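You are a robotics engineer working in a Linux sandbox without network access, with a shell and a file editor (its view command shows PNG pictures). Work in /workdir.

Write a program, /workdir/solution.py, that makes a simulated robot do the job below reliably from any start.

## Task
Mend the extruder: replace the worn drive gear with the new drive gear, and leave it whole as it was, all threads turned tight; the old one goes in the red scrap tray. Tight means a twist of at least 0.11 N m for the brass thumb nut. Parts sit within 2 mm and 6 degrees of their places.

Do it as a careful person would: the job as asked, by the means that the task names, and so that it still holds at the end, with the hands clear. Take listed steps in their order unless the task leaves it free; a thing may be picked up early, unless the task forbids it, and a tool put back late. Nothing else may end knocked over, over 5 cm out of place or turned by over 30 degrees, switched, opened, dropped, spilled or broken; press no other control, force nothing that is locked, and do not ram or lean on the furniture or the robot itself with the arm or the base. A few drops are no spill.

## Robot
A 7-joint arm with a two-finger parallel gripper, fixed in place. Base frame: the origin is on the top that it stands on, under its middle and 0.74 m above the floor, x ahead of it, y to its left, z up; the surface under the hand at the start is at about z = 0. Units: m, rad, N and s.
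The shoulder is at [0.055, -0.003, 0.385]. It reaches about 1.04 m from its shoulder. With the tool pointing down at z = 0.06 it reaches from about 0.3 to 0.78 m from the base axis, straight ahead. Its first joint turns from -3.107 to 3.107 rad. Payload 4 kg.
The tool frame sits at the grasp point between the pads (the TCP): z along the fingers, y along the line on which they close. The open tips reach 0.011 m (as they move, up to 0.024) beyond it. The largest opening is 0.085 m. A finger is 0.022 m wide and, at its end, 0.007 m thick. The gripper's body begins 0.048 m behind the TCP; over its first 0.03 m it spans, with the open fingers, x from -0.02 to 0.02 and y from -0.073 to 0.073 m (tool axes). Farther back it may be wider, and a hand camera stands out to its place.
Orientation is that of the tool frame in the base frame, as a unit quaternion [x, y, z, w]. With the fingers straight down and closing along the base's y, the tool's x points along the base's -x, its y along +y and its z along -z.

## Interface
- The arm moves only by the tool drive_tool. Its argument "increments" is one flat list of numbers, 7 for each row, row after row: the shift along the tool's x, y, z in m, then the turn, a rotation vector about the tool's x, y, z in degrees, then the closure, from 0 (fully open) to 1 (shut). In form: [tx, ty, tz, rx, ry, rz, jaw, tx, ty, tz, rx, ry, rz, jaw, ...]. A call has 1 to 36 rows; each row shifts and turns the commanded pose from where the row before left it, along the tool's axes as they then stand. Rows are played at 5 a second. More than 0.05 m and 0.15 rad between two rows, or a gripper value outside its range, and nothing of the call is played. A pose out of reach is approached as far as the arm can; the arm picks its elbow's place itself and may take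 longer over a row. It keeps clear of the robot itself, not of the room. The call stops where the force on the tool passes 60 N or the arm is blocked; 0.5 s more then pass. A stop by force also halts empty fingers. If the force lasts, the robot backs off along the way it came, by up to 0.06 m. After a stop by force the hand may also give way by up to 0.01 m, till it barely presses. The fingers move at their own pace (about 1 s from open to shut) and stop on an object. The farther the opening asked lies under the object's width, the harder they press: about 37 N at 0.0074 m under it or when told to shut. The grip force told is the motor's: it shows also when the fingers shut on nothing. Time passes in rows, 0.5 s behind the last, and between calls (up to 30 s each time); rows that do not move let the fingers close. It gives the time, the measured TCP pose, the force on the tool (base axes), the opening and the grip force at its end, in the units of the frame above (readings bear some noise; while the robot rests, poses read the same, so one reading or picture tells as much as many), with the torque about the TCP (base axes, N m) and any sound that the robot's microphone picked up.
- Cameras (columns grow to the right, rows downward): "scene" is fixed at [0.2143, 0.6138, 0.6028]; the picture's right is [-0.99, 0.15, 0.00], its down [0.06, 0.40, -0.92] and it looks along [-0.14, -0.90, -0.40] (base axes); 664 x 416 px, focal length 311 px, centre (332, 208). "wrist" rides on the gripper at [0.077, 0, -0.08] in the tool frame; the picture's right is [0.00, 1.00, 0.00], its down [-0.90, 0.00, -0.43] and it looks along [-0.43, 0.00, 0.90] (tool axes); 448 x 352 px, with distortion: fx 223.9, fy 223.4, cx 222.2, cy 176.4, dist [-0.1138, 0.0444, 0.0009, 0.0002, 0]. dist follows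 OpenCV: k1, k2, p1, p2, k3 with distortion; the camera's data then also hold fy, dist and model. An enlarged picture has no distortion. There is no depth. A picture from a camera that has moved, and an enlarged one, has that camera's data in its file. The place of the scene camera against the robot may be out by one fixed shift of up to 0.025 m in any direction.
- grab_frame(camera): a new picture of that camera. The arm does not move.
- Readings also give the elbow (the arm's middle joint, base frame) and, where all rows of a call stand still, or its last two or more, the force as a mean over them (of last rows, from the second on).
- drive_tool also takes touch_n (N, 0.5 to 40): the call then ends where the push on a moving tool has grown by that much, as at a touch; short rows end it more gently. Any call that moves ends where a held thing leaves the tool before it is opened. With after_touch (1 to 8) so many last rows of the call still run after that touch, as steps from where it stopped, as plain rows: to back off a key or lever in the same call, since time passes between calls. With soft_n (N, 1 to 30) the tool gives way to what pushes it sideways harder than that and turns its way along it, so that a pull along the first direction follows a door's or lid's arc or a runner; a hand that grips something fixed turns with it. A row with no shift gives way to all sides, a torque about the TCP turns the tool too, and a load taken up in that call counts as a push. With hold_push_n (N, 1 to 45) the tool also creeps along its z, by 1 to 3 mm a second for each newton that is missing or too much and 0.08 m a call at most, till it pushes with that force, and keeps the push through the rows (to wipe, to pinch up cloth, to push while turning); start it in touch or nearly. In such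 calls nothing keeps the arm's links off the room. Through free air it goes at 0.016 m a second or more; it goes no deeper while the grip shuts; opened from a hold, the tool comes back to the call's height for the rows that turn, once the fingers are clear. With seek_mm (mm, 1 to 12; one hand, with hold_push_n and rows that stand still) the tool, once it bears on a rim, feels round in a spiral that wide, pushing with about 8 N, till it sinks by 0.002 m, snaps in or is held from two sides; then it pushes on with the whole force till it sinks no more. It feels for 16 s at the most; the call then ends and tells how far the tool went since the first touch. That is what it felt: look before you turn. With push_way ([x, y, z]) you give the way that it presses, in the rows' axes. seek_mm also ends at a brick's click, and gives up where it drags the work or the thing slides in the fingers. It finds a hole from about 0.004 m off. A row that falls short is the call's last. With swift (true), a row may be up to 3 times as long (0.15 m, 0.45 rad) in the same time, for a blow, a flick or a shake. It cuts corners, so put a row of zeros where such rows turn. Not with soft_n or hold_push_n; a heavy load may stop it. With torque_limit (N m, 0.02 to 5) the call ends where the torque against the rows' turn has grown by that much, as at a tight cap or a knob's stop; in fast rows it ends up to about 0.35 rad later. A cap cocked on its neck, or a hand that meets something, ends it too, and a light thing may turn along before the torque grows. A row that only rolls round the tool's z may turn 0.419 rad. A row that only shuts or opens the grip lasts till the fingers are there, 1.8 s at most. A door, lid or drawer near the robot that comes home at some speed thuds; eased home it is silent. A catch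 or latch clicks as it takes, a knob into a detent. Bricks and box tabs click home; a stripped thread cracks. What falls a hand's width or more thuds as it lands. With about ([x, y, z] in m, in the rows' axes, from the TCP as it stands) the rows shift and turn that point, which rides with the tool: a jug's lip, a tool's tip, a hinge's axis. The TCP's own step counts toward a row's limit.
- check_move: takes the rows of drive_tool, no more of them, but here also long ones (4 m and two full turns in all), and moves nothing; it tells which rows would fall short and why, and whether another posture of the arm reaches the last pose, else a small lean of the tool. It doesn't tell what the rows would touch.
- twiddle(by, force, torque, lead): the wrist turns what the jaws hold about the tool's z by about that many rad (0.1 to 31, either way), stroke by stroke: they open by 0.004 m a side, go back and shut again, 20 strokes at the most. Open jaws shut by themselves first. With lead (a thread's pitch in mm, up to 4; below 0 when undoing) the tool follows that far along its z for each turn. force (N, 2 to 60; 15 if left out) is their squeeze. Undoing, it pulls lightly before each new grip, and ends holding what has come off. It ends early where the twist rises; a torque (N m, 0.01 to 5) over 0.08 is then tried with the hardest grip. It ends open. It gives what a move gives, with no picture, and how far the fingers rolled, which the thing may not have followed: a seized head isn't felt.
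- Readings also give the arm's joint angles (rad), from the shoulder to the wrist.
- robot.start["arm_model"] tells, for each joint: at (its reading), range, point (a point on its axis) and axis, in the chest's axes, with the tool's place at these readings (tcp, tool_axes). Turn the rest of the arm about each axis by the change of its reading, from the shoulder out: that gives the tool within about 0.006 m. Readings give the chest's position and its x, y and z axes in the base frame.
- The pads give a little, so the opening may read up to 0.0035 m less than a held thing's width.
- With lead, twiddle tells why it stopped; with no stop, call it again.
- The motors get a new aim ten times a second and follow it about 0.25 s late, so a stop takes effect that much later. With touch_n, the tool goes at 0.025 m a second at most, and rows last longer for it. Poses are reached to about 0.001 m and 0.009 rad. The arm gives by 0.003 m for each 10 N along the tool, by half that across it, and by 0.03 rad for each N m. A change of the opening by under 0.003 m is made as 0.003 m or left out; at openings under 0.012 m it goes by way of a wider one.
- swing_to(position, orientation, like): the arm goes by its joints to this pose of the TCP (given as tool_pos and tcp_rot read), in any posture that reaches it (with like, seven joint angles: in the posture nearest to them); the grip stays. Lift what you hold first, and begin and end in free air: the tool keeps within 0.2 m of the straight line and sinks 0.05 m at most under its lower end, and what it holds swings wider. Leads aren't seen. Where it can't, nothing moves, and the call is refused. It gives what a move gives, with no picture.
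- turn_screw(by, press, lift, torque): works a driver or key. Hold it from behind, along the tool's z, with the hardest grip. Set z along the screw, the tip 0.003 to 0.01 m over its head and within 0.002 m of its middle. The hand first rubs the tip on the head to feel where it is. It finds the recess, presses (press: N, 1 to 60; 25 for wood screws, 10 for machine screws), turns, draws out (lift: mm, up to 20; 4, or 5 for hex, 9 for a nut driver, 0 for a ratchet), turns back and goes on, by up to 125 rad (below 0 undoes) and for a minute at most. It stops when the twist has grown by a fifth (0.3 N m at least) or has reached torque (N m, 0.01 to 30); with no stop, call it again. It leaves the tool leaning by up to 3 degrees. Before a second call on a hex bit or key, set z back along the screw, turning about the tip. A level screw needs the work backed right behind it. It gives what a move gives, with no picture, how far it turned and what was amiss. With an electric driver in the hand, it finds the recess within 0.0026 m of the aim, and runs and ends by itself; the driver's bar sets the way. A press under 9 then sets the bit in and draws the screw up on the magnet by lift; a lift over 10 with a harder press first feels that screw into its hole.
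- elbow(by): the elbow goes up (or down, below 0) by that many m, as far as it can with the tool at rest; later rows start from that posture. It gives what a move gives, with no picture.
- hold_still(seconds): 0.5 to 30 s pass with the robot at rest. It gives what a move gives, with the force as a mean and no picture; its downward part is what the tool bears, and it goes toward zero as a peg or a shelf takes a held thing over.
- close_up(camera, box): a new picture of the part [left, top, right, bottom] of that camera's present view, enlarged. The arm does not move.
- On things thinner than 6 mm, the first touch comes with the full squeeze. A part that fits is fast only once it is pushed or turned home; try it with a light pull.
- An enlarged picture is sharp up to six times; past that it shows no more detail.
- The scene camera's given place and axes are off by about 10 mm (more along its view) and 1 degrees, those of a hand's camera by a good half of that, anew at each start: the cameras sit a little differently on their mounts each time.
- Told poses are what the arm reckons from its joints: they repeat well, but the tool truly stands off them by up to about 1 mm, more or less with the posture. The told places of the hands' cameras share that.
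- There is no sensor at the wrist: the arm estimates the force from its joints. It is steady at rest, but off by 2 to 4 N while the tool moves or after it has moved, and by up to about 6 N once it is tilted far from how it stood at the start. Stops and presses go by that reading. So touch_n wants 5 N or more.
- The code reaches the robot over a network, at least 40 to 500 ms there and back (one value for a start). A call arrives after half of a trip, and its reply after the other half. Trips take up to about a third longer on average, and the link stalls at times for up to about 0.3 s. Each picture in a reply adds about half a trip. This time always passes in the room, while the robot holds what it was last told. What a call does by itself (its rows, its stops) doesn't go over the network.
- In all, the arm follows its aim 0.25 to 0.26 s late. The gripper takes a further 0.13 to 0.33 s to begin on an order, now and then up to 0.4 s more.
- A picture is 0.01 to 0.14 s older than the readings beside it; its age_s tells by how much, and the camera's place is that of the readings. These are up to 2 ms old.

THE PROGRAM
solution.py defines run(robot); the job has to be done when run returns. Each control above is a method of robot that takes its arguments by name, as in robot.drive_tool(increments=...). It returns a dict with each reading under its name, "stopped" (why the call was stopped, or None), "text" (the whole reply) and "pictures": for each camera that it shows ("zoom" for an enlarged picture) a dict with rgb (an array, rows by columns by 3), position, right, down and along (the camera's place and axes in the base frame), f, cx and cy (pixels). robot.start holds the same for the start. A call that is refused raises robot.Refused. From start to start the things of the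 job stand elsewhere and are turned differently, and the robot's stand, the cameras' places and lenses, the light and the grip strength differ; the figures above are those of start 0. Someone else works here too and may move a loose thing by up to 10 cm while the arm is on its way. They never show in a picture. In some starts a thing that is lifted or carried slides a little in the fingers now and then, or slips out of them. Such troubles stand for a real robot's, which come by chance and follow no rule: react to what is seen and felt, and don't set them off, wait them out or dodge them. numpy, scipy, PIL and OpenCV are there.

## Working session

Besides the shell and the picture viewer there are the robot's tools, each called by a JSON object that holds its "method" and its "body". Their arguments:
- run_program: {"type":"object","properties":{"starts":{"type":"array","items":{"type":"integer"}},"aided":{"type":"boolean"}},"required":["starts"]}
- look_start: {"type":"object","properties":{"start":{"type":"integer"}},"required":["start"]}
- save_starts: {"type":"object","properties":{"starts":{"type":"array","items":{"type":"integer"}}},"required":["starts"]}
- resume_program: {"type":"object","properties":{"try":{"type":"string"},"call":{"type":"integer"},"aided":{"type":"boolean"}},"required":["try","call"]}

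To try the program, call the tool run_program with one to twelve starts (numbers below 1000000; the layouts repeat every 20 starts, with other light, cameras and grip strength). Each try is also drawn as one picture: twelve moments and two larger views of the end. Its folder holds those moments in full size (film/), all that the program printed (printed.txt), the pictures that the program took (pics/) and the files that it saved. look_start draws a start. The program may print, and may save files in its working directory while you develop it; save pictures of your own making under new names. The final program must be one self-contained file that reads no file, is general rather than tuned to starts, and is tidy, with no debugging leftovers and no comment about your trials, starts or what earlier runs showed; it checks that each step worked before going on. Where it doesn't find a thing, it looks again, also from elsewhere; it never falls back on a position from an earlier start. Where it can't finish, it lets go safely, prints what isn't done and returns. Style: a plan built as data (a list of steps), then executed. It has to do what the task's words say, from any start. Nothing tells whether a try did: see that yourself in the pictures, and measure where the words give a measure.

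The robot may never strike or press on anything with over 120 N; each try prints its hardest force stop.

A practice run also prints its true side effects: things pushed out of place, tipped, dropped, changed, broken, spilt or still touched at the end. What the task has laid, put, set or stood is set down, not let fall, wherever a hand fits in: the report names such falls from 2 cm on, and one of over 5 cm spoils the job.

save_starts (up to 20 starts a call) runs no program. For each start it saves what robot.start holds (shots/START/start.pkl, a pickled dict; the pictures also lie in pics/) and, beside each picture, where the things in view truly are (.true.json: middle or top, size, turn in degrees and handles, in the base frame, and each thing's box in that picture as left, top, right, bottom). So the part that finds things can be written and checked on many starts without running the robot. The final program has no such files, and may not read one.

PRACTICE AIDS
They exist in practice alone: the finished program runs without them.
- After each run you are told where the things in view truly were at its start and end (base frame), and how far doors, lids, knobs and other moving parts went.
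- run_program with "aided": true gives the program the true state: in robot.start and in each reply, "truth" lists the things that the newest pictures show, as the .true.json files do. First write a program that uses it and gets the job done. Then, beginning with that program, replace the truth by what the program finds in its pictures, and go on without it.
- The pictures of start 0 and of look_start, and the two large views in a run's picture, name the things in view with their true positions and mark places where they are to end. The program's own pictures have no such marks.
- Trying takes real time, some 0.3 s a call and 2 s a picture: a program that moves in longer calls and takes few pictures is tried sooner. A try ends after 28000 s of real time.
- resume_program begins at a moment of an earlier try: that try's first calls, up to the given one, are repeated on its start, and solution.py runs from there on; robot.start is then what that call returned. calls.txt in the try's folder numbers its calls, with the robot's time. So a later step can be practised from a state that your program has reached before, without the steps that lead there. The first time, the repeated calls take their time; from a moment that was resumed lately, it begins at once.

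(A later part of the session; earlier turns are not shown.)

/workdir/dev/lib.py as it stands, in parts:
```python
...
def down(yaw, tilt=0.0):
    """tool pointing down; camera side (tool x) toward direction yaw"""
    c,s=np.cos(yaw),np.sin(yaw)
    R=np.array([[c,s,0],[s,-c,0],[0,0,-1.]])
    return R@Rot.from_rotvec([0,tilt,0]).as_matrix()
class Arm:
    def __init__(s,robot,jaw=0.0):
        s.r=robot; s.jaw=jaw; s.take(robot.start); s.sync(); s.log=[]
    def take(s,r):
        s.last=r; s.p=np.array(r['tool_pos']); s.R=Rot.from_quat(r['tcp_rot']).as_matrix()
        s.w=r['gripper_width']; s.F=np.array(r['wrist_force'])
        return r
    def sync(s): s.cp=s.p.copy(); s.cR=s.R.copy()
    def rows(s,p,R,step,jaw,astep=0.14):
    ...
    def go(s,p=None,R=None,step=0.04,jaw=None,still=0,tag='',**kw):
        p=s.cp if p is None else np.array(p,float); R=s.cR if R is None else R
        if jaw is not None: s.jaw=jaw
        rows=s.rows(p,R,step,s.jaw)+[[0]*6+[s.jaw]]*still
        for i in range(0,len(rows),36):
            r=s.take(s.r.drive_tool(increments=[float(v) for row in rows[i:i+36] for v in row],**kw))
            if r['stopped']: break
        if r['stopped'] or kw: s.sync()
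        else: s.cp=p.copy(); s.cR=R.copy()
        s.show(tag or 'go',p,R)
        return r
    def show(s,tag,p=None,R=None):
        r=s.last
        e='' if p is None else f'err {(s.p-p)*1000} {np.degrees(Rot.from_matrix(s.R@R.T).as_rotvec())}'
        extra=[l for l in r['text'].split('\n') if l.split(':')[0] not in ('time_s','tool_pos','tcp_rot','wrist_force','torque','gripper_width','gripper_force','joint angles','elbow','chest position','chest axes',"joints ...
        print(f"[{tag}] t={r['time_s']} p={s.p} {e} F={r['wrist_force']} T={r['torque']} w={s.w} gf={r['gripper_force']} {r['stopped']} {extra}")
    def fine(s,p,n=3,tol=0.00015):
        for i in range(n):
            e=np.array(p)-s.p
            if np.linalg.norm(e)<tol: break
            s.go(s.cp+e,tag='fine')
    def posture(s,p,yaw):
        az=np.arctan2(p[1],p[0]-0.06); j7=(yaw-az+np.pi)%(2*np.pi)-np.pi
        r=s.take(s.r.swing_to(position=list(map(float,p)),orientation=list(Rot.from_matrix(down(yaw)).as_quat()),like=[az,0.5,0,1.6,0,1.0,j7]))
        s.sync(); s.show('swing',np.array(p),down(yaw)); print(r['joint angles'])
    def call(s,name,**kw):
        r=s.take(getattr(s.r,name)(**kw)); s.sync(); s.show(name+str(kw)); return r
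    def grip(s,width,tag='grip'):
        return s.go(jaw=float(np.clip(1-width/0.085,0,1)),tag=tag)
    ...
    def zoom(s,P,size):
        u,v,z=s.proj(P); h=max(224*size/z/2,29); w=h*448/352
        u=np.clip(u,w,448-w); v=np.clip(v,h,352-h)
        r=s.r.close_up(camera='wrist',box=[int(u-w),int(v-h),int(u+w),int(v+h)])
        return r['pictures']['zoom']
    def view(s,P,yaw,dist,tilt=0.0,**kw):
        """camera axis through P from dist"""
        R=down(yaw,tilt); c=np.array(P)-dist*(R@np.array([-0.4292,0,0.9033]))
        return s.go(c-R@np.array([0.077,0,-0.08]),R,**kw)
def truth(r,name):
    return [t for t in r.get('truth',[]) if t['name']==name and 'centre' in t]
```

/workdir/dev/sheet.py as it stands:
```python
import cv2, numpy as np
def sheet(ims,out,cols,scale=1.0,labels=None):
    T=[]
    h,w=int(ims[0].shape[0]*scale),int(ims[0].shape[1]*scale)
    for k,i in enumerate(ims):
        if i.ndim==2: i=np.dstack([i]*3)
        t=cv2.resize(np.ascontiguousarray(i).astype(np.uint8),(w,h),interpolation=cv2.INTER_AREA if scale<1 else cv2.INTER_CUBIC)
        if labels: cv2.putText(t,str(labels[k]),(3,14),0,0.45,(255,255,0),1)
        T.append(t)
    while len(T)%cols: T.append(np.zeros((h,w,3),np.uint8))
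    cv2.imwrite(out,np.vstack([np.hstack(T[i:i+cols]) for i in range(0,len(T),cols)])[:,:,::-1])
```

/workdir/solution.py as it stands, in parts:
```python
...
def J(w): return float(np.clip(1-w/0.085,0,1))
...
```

View /workdir/pics/m.png

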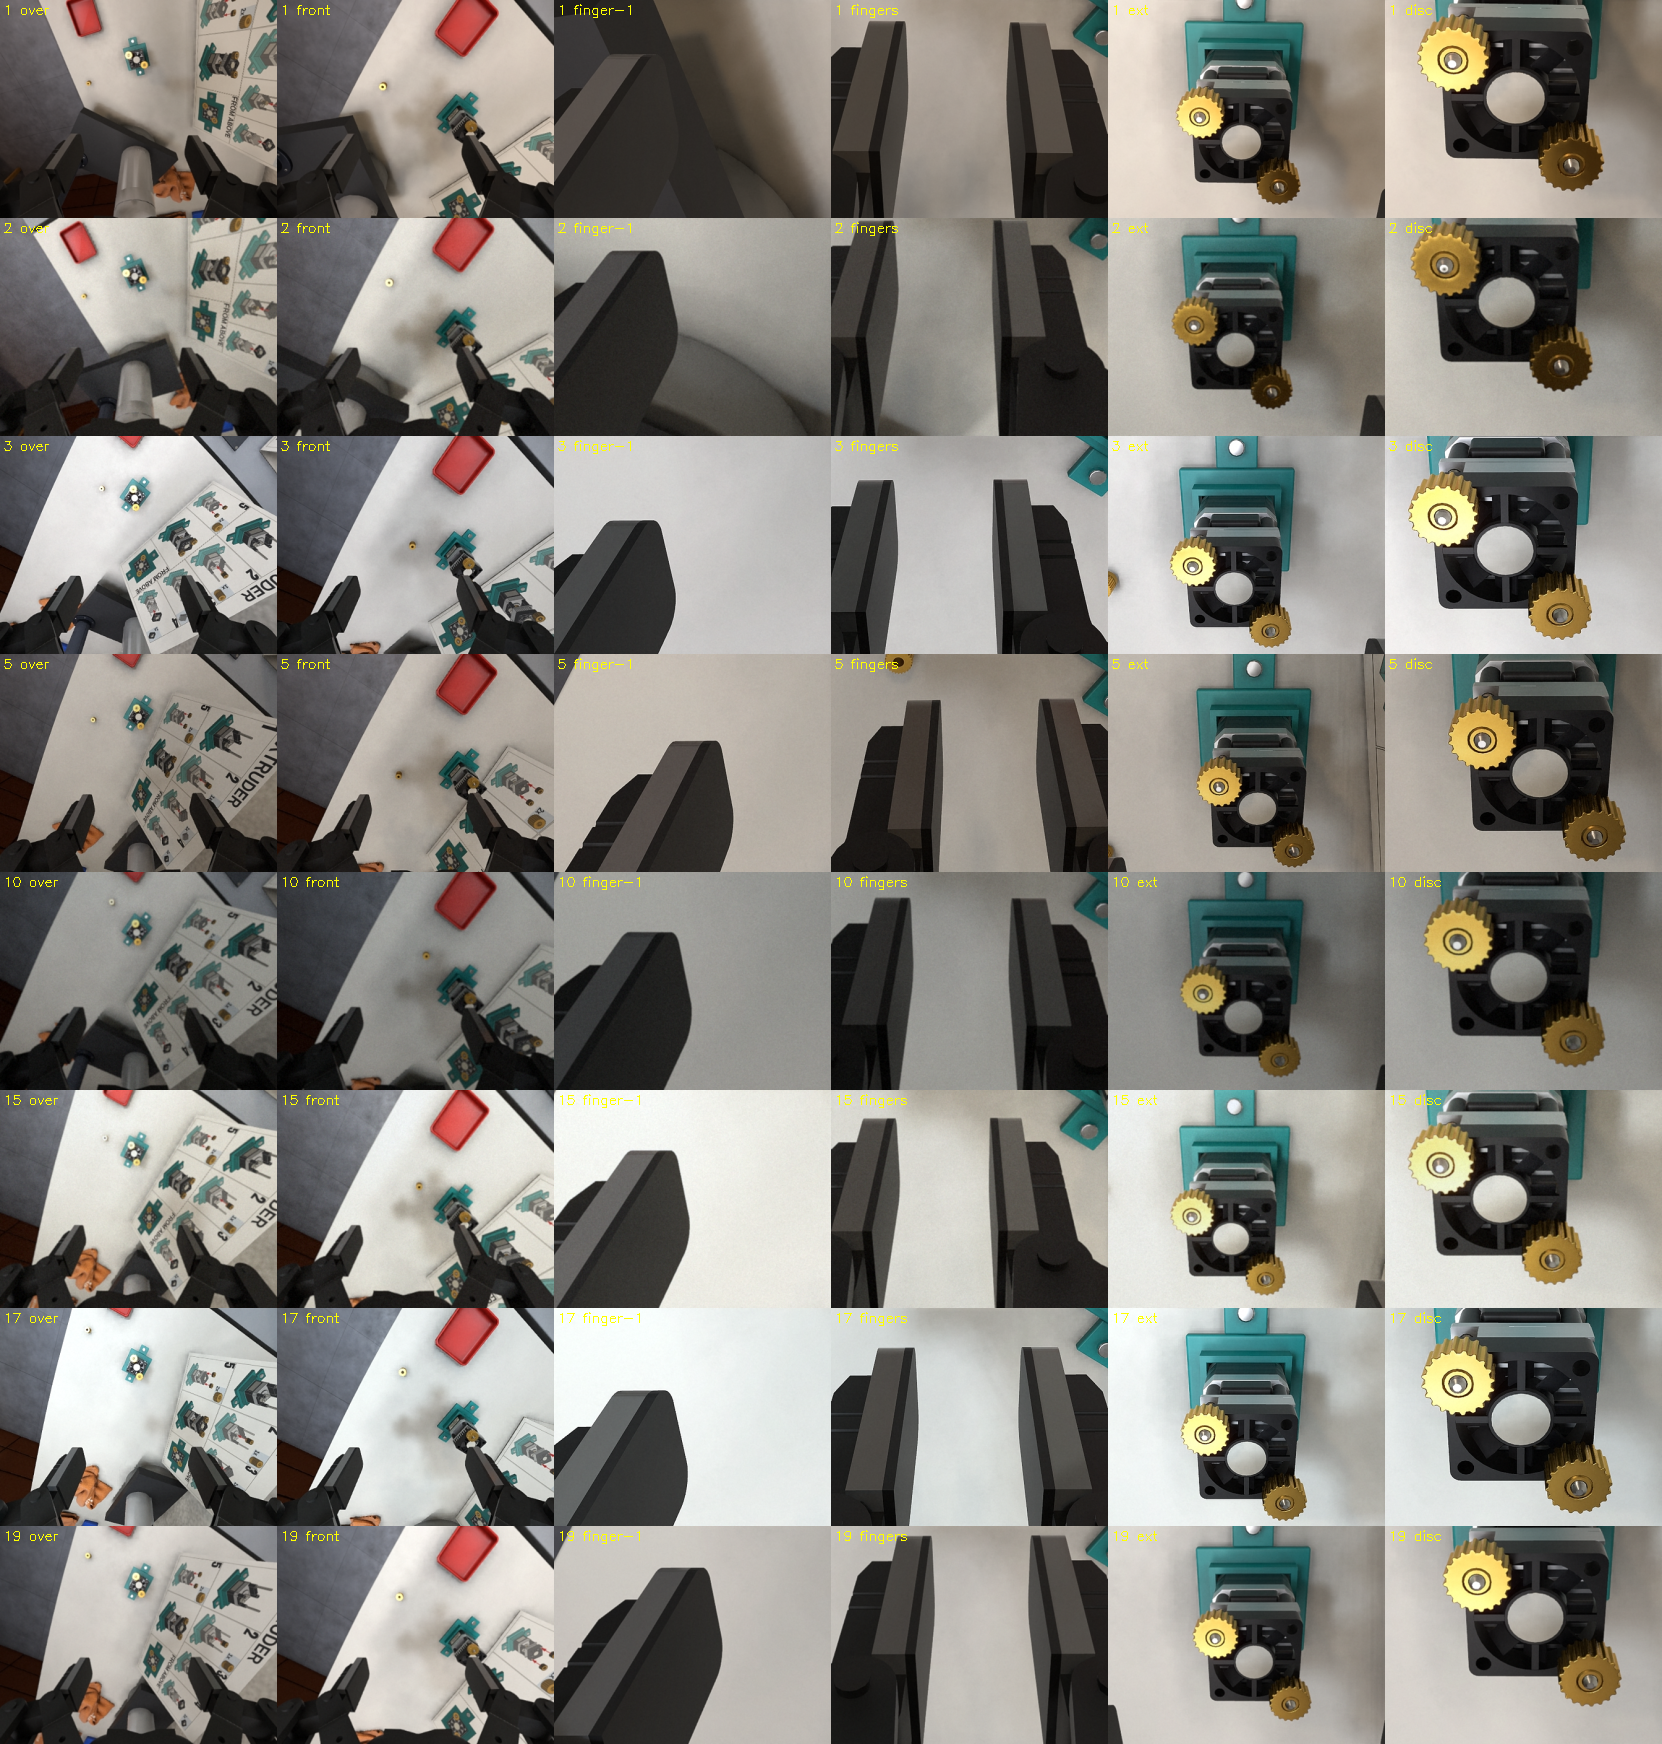

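```bash
cd /workdir; cat > dev/cal0.py <<'E'
import pickle,sys,numpy as np,cv2
from scipy.spatial.transform import Rotation as Rot
from scipy.optimize import least_squares
from scipy import ndimage as ndi
np.set_printoptions(precision=3, suppress=True, linewidth=170)
def camR(p):
    M=np.array([p['right'],p['down'],p['along']]).T; u,_,v=np.linalg.svd(M); return u@v
def pose(p,m):
    R=camR(p); return R@Rot.from_rotvec(m[3:6]).as_matrix(), p['position']+R@m[:3]
def toplane(p,m,uv,z):
    R,c=pose(p,m); d=np.c_[(uv[:,0]-p['cx'])/p['f'],(uv[:,1]-p['cy'])/p['f'],np.ones(len(uv))]@R.T
    return c+d*((z-c[2])/d[:,2:3])
def proj(p,m,P):
    R,c=pose(p,m); q=(P-c)@R
    return np.c_[p['cx']+p['f']*q[:,0]/q[:,2],p['cy']+p['f']*q[:,1]/q[:,2]]
def disc(p):
    g=cv2.GaussianBlur(p['rgb'].astype(np.float32).min(2),(0,0),0.8); best=None
    t=0.5*(np.percentile(g,5)+np.percentile(g,60))
    for t in (t,t*0.7,t*1.3):
      cs,_=cv2.findContours((g>t).astype(np.uint8),cv2.RETR_LIST,cv2.CHAIN_APPROX_NONE)
      for c in cs:
        if len(c)<40: continue
        P=toplane(p,np.zeros(6),c[:,0].astype(float),0.084)[:,:2]; ce=(P.max(0)+P.min(0))/2; r=np.linalg.norm(P-ce,axis=1)
        if 0.0062<r.mean()<0.0088 and (best is None or r.std()<best[0]): best=(r.std(),ce,r.mean())
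    _,ce,r=best; a=np.linspace(0,2*np.pi,48,endpoint=False); u=np.c_[np.cos(a),np.sin(a),0*a]; ds=np.linspace(-0.0008,0.0008,33)
    P=np.r_[ce,0.084]+u[:,None]*(r+ds)[None,:,None]; uv=proj(p,np.zeros(6),P.reshape(-1,3))
    v=ndi.map_coordinates(g,[uv[:,1],uv[:,0]],order=1).reshape(48,33); d=-np.gradient(v,axis=1); w=np.clip(d-0.5*d.max(1,keepdims=True),0,None); k=(w*ds).sum(1)/w.sum(1)
    return proj(p,np.zeros(6),np.r_[ce,0.084]+u*(r+k)[:,None])
if __name__=='__main__':
  out={}
  for s in (1,2,3,5,10,15,17,19):
    d=pickle.load(open(f'runs/008_start{s}/data.pkl','rb')); V=[x for x in d['D'] if x['tag']=='disc']
    U=[disc(x['pic']) for x in V]
    def circ(x):
        o=[]
        for v,u in zip(V,U):
            P=toplane(v['pic'],x[:6],u,0.084)[:,:2]; A=np.c_[2*(P-x[6:8]),np.ones(len(P))]; k=np.linalg.lstsq(A,((P-x[6:8])**2).sum(1),rcond=None)[0]
            o.append([k[0],k[1],np.sqrt(k[2]+k[0]**2+k[1]**2)])
        return np.array(o)*1000
    r=least_squares(lambda x:np.r_[circ(x)[:,:2].ravel(),x[:3]*20,x[3:6]*10],np.r_[np.zeros(6),d['O'][:2]],x_scale=0.001)
    c=circ(r.x); print(s,'mount mm',r.x[:3]*1000,'deg',np.degrees(r.x[3:6]),'ctr-true',(r.x[6:8]-d['O'][:2])*1000); print('   res',c[:,:2].ravel(),'\n   rad',c[:,2])
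    out[s]=r.x
  pickle.dump(out,open('dev/cal0.pkl','wb'))
E
python3 dev/cal0.py
```

```text
1 mount mm [1.58  3.203 3.854] deg [ 0.391  0.342 -0.612] ctr-true [-0.364 -0.115]
   res [-0.076 -0.006  0.058 -0.04  -0.033 -0.021  0.013 -0.019  0.002 -0.018 -0.054  0.164  0.089 -0.058] 
   rad [8.005 7.998 7.995 7.993 8.019 7.987 7.991]
2 mount mm [ 4.802  4.068 -3.39 ] deg [-0.533  0.427 -0.139] ctr-true [ 1.492 -1.241]
   res [ 0.186  0.076 -0.181  0.013 -0.244 -0.17   0.196 -0.02   0.06   0.201  0.085 -0.037 -0.102 -0.063] 
   rad [8.073 8.065 8.082 8.061 8.108 8.086 8.096]
3 mount mm [ 5.087 -2.848 -2.273] deg [-0.057  0.218  0.299] ctr-true [0.188 0.819]
   res [ 0.13   0.091 -0.156 -0.015 -0.068 -0.002  0.035 -0.035  0.056  0.029  0.057  0.009 -0.054 -0.077] 
   rad [8.01  8.005 8.006 8.014 7.998 8.025 8.018]
5 mount mm [-4.242 -2.897 -3.753] deg [0.269 0.21  0.421] ctr-true [-0.422 -0.626]
   res [-0.143  0.18   0.063 -0.221  0.068 -0.196  0.061  0.157 -0.132  0.086 -0.026  0.045  0.109 -0.05 ] 
   rad [8.005 7.996 7.995 8.014 8.006 8.021 8.027]
10 mount mm [ 2.211  1.03  -0.784] deg [-0.171 -0.168 -0.196] ctr-true [-0.957  0.059]
   res [ 0.013 -0.084  0.036  0.072 -0.065  0.014 -0.034 -0.024  0.012 -0.035  0.08   0.105 -0.041 -0.049] 
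   rad [8.049 8.032 8.039 8.045 8.044 8.059 8.067]
15 mount mm [  5.008   0.658 -10.862] deg [0.649 0.378 0.28 ] ctr-true [0.678 0.117]
   res [ 0.135  0.032 -0.128  0.063  0.016 -0.016 -0.018  0.017 -0.017 -0.021  0.122 -0.021 -0.11  -0.055] 
   rad [8.061 8.053 8.068 8.063 8.087 8.098 8.109]
17 mount mm [ 0.234 -1.026  6.421] deg [-0.199  0.125  0.266] ctr-true [-0.069  0.246]
   res [ 0.011  0.02  -0.004 -0.014 -0.006 -0.057  0.04   0.03  -0.028  0.039 -0.016 -0.028  0.003  0.01 ] 
   rad [7.986 7.976 7.959 7.958 7.961 7.981 7.985]
19 mount mm [-0.689  3.479 -2.744] deg [-0.275 -0.643  0.346] ctr-true [-0.174 -0.699]
   res [-0.124  0.013  0.084 -0.084  0.013  0.145  0.029 -0.026  0.032 -0.01  -0.088 -0.169  0.054  0.132] 
   rad [8.025 7.996 7.996 7.997 8.004 8.017 8.019]
```

```bash
cd /workdir; cat > dev/cal1.py <<'E'
from cal0 import *
from sheet import *
M=pickle.load(open('dev/cal0.pkl','rb'))
s_,c_=0.4300,0.9028
A=np.array([[0,1,0],[-c_,0,-s_],[-s_,0,c_]]).T; T=np.array([0.077,0,-0.0797])
I=[]
for s,x in M.items():
    d=pickle.load(open(f'runs/008_start{s}/data.pkl','rb'))
    rel=np.array([np.r_[(camR(v['pic'])@A.T).T@(v['pic']['position']-v['p']),Rot.from_matrix(Rot.from_quat(v['q']).as_matrix().T@camR(v['pic'])@A.T).as_rotvec()] for v in d['D']])
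    v=[v for v in d['D'] if v['tag']=='fingers'][0]; p=v['pic']
    Rt=camR(p)@A.T; pt=p['position']-Rt@T
    ys=np.arange(-0.022,0.022,0.0001); zs=np.arange(0.028,-0.016,-0.0001)
    Y,Z=np.meshgrid(ys,zs); P=np.c_[np.full(Y.size,0.011),Y.ravel(),Z.ravel()]@Rt.T+pt
    uv=proj(p,x,P).astype(np.float32); im=cv2.remap(p['rgb'],uv[:,0].reshape(Y.shape),uv[:,1].reshape(Y.shape),cv2.INTER_LINEAR); I.append(im)
    g=im.astype(float).mean(2); o=[]
    for yy in (-0.0135,0.0135):
        k=np.argmin(abs(ys-yy)); pr=ndi.gaussian_filter1d(g[:70,k-10:k+10].mean(1),1,order=1); o.append(zs[pr.argmin()])
    k=np.argmin(abs(zs-0.0215)); pr=ndi.gaussian_filter1d(g[k-5:k+5].mean(0),1,order=1)
    l=ys[100+pr[100:220].argmax()]; r=ys[220+pr[220:340].argmin()]
    print(s,rel.mean(0)*1000,'tip z',np.array(o)*1000,'inner',round(l*1000,2),round(r*1000,2),'mid',round((l+r)*500,2),'w',v['w'])
sheet(I[:4],'pics/m.png',4,1)
E
cd /workdir; PYTHONPATH=dev python3 dev/cal1.py
```

```text
Traceback (most recent call last):
  File "/workdir/dev/cal1.py", line 1, in <module>
    from cal0 import *
  File "/workdir/dev/cal0.py", line 1, in <module>
    import pickle,sys,numpy as np,cv2
ModuleNotFoundError: No module named 'cv2'
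```

View /workdir/pics/m.png

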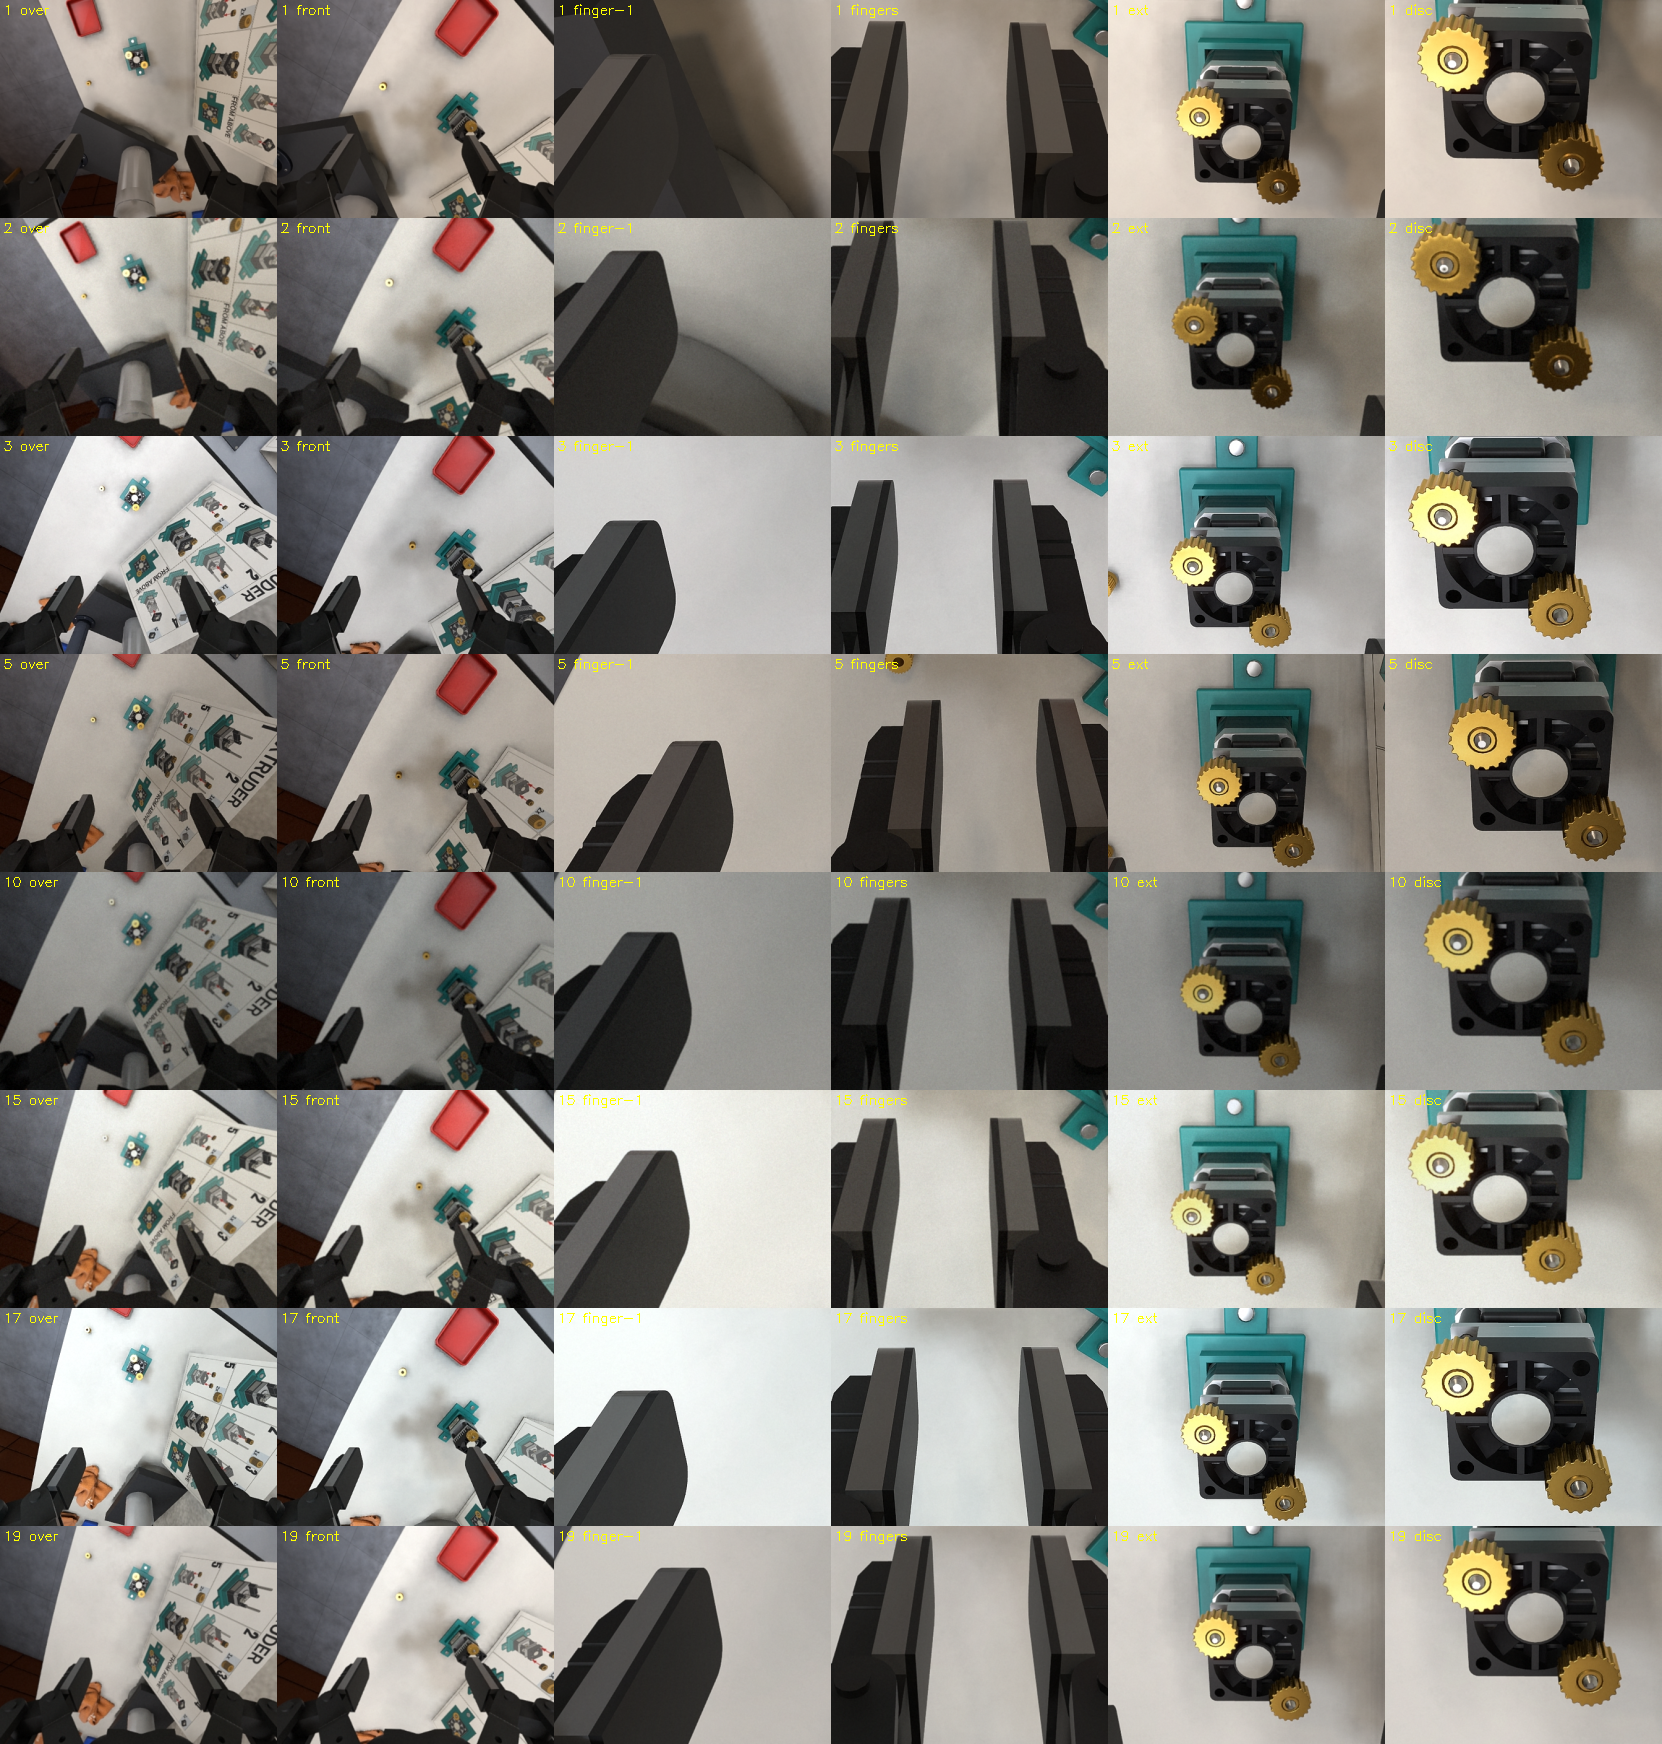

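```bash
cd /workdir; python3 dev/cal1.py
```

```text
1 [ 76.728  -0.227 -79.786   0.897  -1.946   0.324] tip z [21.4 21.4] inner -9.9 9.9 mid -0.0 w 0.0203
2 [ 76.89    0.354 -79.568  -0.456   0.23   -0.156] tip z [21.6 21.6] inner -9.7 10.4 mid 0.35 w 0.0203
3 [ 77.085  -0.386 -79.542   1.605   0.303   0.577] tip z [21.6 21.5] inner -9.9 10.1 mid 0.1 w 0.0204
5 [ 77.023   0.331 -79.551   0.032   0.491  -1.443] tip z [21.7 21.9] inner -10.0 10.0 mid -0.0 w 0.0203
10 [ 77.118  -0.132 -79.587  -1.075   0.529  -1.501] tip z [21.2 22.3] inner -6.1 3.2 mid -1.45 w 0.0203
15 [ 76.688   0.406 -79.646   0.648  -0.804  -1.539] tip z [21.7 21.6] inner -10.1 10.0 mid -0.05 w 0.0205
17 [ 76.72   -0.067 -79.733  -1.722  -0.896  -0.334] tip z [21.6 21.5] inner -9.9 9.9 mid -0.0 w 0.0203
19 [ 77.367  -0.095 -79.509  -1.31    0.21   -1.226] tip z [21.3 21.3] inner -10.0 10.0 mid -0.0 w 0.0204
```

```bash
cd /workdir; cat > dev/cal2.py <<'E'
from cal0 import *
s_,c_=0.4300,0.9028
A=np.array([[0,1,0],[-c_,0,-s_],[-s_,0,c_]]).T; T=np.array([0.077,0,-0.0797])
for s in (1,3,17):
    d=pickle.load(open(f'runs/008_start{s}/data.pkl','rb'))
    for v in d['D']:
        if v['tag'] in('disc','over'):
            p=v['pic']; Rt=camR(p)@A.T; pt=p['position']-Rt@T; Rq=Rot.from_quat(v['q']).as_matrix()
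            e=v['p']-pt; r=Rot.from_matrix(Rq@Rt.T).as_rotvec()
            print(s,'base',e*1000,r*1000,'tool',Rt.T@e*1000,Rt.T@r*1000)
E
python3 dev/cal2.py
```

```text
1 base [ 0.206 -0.21  -0.312] [ 2.283 -1.821 -0.372] tool [0.073 0.285 0.312] [1.059 2.722 0.372]
1 base [ 0.131  0.089 -0.314] [ 4.    -1.801  0.138] tool [0.112 0.113 0.313] [-1.037  4.262 -0.142]
1 base [ 0.288 -0.194 -0.341] [ 2.475  0.384 -3.895] tool [0.067 0.342 0.34 ] [2.028 1.488 3.888]
1 base [ 0.571  0.314 -0.303] [ 1.451 -0.706  1.615] tool [0.626 0.182 0.301] [ 0.522  1.522 -1.62 ]
1 base [0.554 0.539 0.56 ] [ 2.328 -3.891  0.2  ] tool [ 0.772  0.01  -0.562] [-1.107  4.397 -0.208]
1 base [ 0.291  0.262 -0.281] [-0.682 -1.354  0.323] tool [0.392 0.022 0.28 ] [-1.44   0.475 -0.321]
1 base [ 0.178 -0.268  0.258] [ 2.148 -2.485  2.813] tool [-0.287  0.146 -0.258] [-2.719  1.842 -2.814]
1 base [-0.043  0.106  0.212] [ 2.005 -2.541  2.9  ] tool [ 0.099  0.058 -0.212] [-3.138 -0.785 -2.902]
3 base [ 0.082 -0.52   0.376] [-2.801 -1.596 -0.365] tool [-0.247  0.463 -0.377] [-3.197 -0.417  0.359]
3 base [-0.114 -0.7    0.04 ] [ 1.729 -1.292  1.35 ] tool [-0.492  0.51  -0.039] [ 0.683  2.048 -1.35 ]
3 base [ 0.068 -0.422 -0.161] [-1.213 -0.654  0.446] tool [0.067 0.423 0.16 ] [-1.217  0.649 -0.441]
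3 base [ 0.196 -0.458 -0.189] [-3.183  0.983  1.65 ] tool [0.195 0.459 0.187] [-3.187 -0.999 -1.633]
3 base [-0.093 -0.17   0.398] [-1.769  0.104  1.194] tool [-0.095  0.169 -0.398] [-1.773 -0.114 -1.187]
3 base [-0.431 -0.662 -0.163] [-5.332  3.312  1.566] tool [-0.433  0.661  0.164] [-5.324 -3.337 -1.537]
3 base [0.833 0.308 0.665] [-0.062  1.415  2.788] tool [ 0.756  0.464 -0.666] [ 1.078 -0.93  -2.783]
3 base [ 0.062 -0.449  0.232] [-2.075  0.772  0.852] tool [-0.453  0.002 -0.232] [ 1.042 -1.952 -0.856]
17 base [-0.135 -0.314 -0.118] [ 1.253 -3.111 -1.815] tool [0.218 0.263 0.117] [3.348 0.298 1.801]
17 base [-0.    -0.44   0.018] [-0.791 -3.298 -0.1  ] tool [ 0.361  0.251 -0.016] [2.255 2.533 0.117]
17 base [ 0.034 -0.442  0.138] [-1.22  -1.467  0.335] tool [ 0.443 -0.031 -0.136] [ 1.46   1.23  -0.327]
17 base [ 0.27  -0.217  0.262] [ 1.919 -1.745 -1.24 ] tool [ 0.22  -0.268 -0.261] [ 1.752 -1.909  1.245]
17 base [ 0.103 -0.242  0.238] [-2.635 -3.021 -0.527] tool [ 0.244 -0.101 -0.237] [3.002 2.653 0.544]
17 base [ 0.249 -0.242 -0.262] [ 1.604 -1.694 -1.028] tool [ 0.243 -0.248  0.263] [ 1.7   -1.595  1.033]
17 base [ 0.188 -0.426 -0.088] [ 0.883 -4.414  1.068] tool [0.411 0.217 0.091] [ 3.428  2.929 -1.036]
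17 base [ 0.197 -0.281 -0.237] [-1.475 -2.     3.319] tool [0.159 0.303 0.238] [-1.741  1.807 -3.3  ]
```

```bash
cd /workdir; python3 - <<'E'
s=open('dev/lib.py').read()
i=s.index("    def show(s"); j=s.index("    def fine(")
s=s[:i]+'''    def show(s,tag,p=None,R=None):
        r=s.last
        e='' if p is None else f'e{np.round((s.p-p)*1000,1)}'
        extra=[l[:150] for l in r['text'].split('\\n') if l.split(':')[0] not in ('time_s','tool_pos','tcp_rot','wrist_force','torque','gripper_width','gripper_force','joint angles','elbow','chest position','chest axes',"joints allow a turn about the tool's z of",'mean force')]
        log(f"[{tag}] t={r['time_s']} p={np.round(s.p*1000,1)} {e} yaw={np.degrees(np.arctan2(s.R[1,0],s.R[0,0])):.1f} F={r['wrist_force']} Tz={r['torque'][2]} w={s.w} gf={r['gripper_force']} {extra or ''}")
'''+s[j:]
s=s.replace("class Arm:","def log(*a):\n    with open('log.txt','a') as f: print(*a,file=f)\ndef J(w): return float(np.clip(1-w/0.085,0,1))\nclass Arm:")
s=s.replace("s.sync(); s.show('swing',np.array(p),down(yaw)); print(r['joint angles'])","s.cp=np.array(p,float); s.cR=down(yaw); s.show('swing',np.array(p),down(yaw))")
s=s.replace("if r['stopped'] or kw: s.sync()\n","if r['stopped']: s.cp=np.r_[p[:2],s.p[2]]; s.cR=R.copy()\n")
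open('dev/lib.py','w').write(s)
E
cat > dev/e6.py <<'E'
def run(robot):
    a=Arm(robot,jaw=J(0.055))
    O=np.array([0.2820,-0.4300,0.0]); yaw=-np.pi/2
    def E(x,y,z): return O+np.array([-y,x,z])
    def Z(p,z): return np.array([p[0],p[1],z])
    def tr(name): log('   truth',[(t['centre'],t['yaw'],t['tilt']) for t in truth(robot.grab_frame(camera='wrist'),name)])
    def hand(s=0.03): a.zoom(a.p-[0,0,0.02],s)
    def raw(rows,tag,**kw):
        r=a.take(robot.drive_tool(increments=[float(v) for row in rows for v in row],**kw)); a.show(tag); return r
    a.go(a.p+[0,0,0.12]); a.posture(E(0,-0.07,0.17),yaw)
    a.go(E(-0.09,-0.05,0.17),jaw=J(0.018)); a.go(E(-0.07,-0.05,0.035)); a.go(E(-0.07,-0.05,0.015),step=0.002,touch_n=5,tag='tip touch'); a.go(a.cp+[0,0,0.13])
    a.go(E(0,0,0.13)); a.go(E(0,0,0.092),step=0.02,still=2); hand(0.04)
    a.go(E(0,0,0.078),step=0.002,touch_n=5,tag='between posts'); hand(0.04)
    a.grip(0); hand()
    for i in range(6): a.go(a.cp+[0,0,0.002],tag='pull',still=1)
    a.go(a.cp+[0,0,0.01],step=0.004); hand()
    a.go(E(0,0,0.135),step=0.015); hand()
    a.go(E(-0.14,-0.11,0.135)); a.go(E(-0.14,-0.11,0.045)); a.go(E(-0.14,-0.11,0.02),step=0.002,touch_n=5,tag='tray'); a.grip(0.025); a.go(a.cp+[0,0,0.1]); tr('worn drive gear'); a.zoom(E(-0.14,-0.11,0.01),0.1)
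    a.view(E(0,0,0.06),yaw,0.15,still=1); a.zoom(E(0,0,0.06),0.04)
    G=np.array([0.348,-0.345,0]); a.go(Z(G,0.13),down(0)); a.go(Z(G,0.030)); a.grip(0); hand(); a.go(Z(G,0.135)); a.go(E(0,0,0.135),down(yaw)); hand()
    a.go(E(0,0,0.096),step=0.02,still=2); hand()
    r=a.go(E(0,0,0.074),step=0.002,touch_n=5,tag='gear in'); hand()
    for i in range(3): a.go(a.cp-[0,0,0.002],tag='push',still=2)
    hand(); a.go(a.cp+[0,0,0.005]); a.grip(0.018); a.go(E(0,0,0.135),step=0.015); tr('new drive gear'); a.zoom(E(0,0,0.06),0.04)
    for name,P,py,H in (('extruder heat sink',[0.4316,-0.3702,0.0245],0,[0.2816,-0.4306,0.088]),('extruder fan',[0.2927,-0.5404,0.0241],yaw,[0.2821,-0.4299,0.0987])):
        a.go(Z(P,0.135),down(py),jaw=J(0.052)); a.go(P); a.grip(0); a.go(Z(P,0.135)); a.go(Z(H,0.135),down(yaw)); a.go(Z(H,0.124),still=2); hand(0.06)
        a.go(np.array(H)-[0,0,0.004],step=0.003,touch_n=6,tag='insert'); hand(0.06); a.grip(0.052); a.go(Z(H,0.135),step=0.02); tr(name)
    for k,(P,H) in enumerate((([0.4026,-0.4604,0.0243],[0.2978,-0.4455,0.1085]),([0.4516,-0.4602,0.0244],[0.2664,-0.4142,0.1085]))):
        a.go(Z(P,0.135),down(0),jaw=J(0.03)); a.go(Z(P,0.026)); a.grip(0); a.go(Z(P,0.135)); a.go(Z(H,0.135),down(0.6)); a.go(Z(H,0.126),still=2); hand()
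        a.go(np.array(H)-[0,0,0.002],step=0.002,touch_n=6,tag='nut on'); hand(); a.go(a.cp-[0,0,0.0015],still=2)
        n=5; d=24.0
        for i in range(20):
            r=raw([[0]*6+[1.0]]+[[0,0,0,0,0,d,1.0]]*n,f'in {i}',torque_limit=0.08)
            if r['stopped']: break
            raw([[0]*6+[J(0.025)]]+[[0,0,0,0,0,-d,J(0.025)]]*n,'back')
            if i in (0,3,9): hand(); tr('brass thumb nut')
        tr('brass thumb nut'); raw([[0]*6+[1.0]]*3,'rest')
        if k==0:
            raw([[0]*6+[J(0.025)]]*2,'open'); tr('brass thumb nut')
            r=a.call('twiddle',by=3,lead=0.7,torque=0.15,force=30); log(r['text']); tr('brass thumb nut')
            a.go(a.cp+[0,0,0.03]); a.go(a.cp,down(0))
        else:
            for i in range(25):
                raw([[0,0,0,0,0,2,1.0]]+[[0]*6+[1.0]]*2,f'tight {i}')
                if i%4==0: tr('brass thumb nut')
E
cat dev/lib.py dev/e6.py > solution.py
```

```text
(no output)
```

{"method": "resume_program", "body": {"try": "runs/007_start0", "call": 114, "aided": true}}

```text
start 0: the program ran to its end; ended at 417 s after 144 calls; force stops 0; side effects: ext nut1 is still touched; picture: runs/009_start0/film.png
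truly, at the start (base frame, m): new drive gear middle [0.348, -0.345, 0.007], turned 75.0 degrees; extruder heat sink middle [0.282, -0.43, 0.069], turned 90.0 degrees; extruder fan middle [0.282, -0.43, 0.079], turned 90.0 degrees; brass thumb nut middle [0.298, -0.446, 0.089], turned 90.0 degrees; brass thumb nut middle [0.266, -0.414, 0.089], turned 90.0 degrees; red scrap tray top [0.392, -0.57, 0.004], turned 90.0 degrees; leaflet middle [0.105, -0.35, 0.133], turned 91.0 degrees; red scrap tray middle [0.392, -0.57, 0.01], turned 90.0 degrees; nozzle case middle [0.377, -0.725, 0.025], turned 90.0 degrees; nozzle wire case middle [0.442, -0.75, 0.031], turned 90.0 degrees
truly, at the end (base frame, m): extruder heat sink middle [0.282, -0.43, 0.076], turned 89.0 degrees; extruder fan middle [0.282, -0.43, 0.086], turned 89.0 degrees; brass thumb nut middle [0.297, -0.445, 0.098], turned 120.0 degrees; brass thumb nut middle [0.266, -0.415, 0.094], turned -34.0 degrees; red scrap tray top [0.392, -0.57, 0.004], turned 90.0 degrees; leaflet middle [0.105, -0.35, 0.133], turned 91.0 degrees; red scrap tray middle [0.392, -0.57, 0.01], turned 90.0 degrees; nozzle case middle [0.377, -0.725, 0.025], turned 90.0 degrees; nozzle wire case middle [0.442, -0.75, 0.031], turned 90.0 degrees
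```

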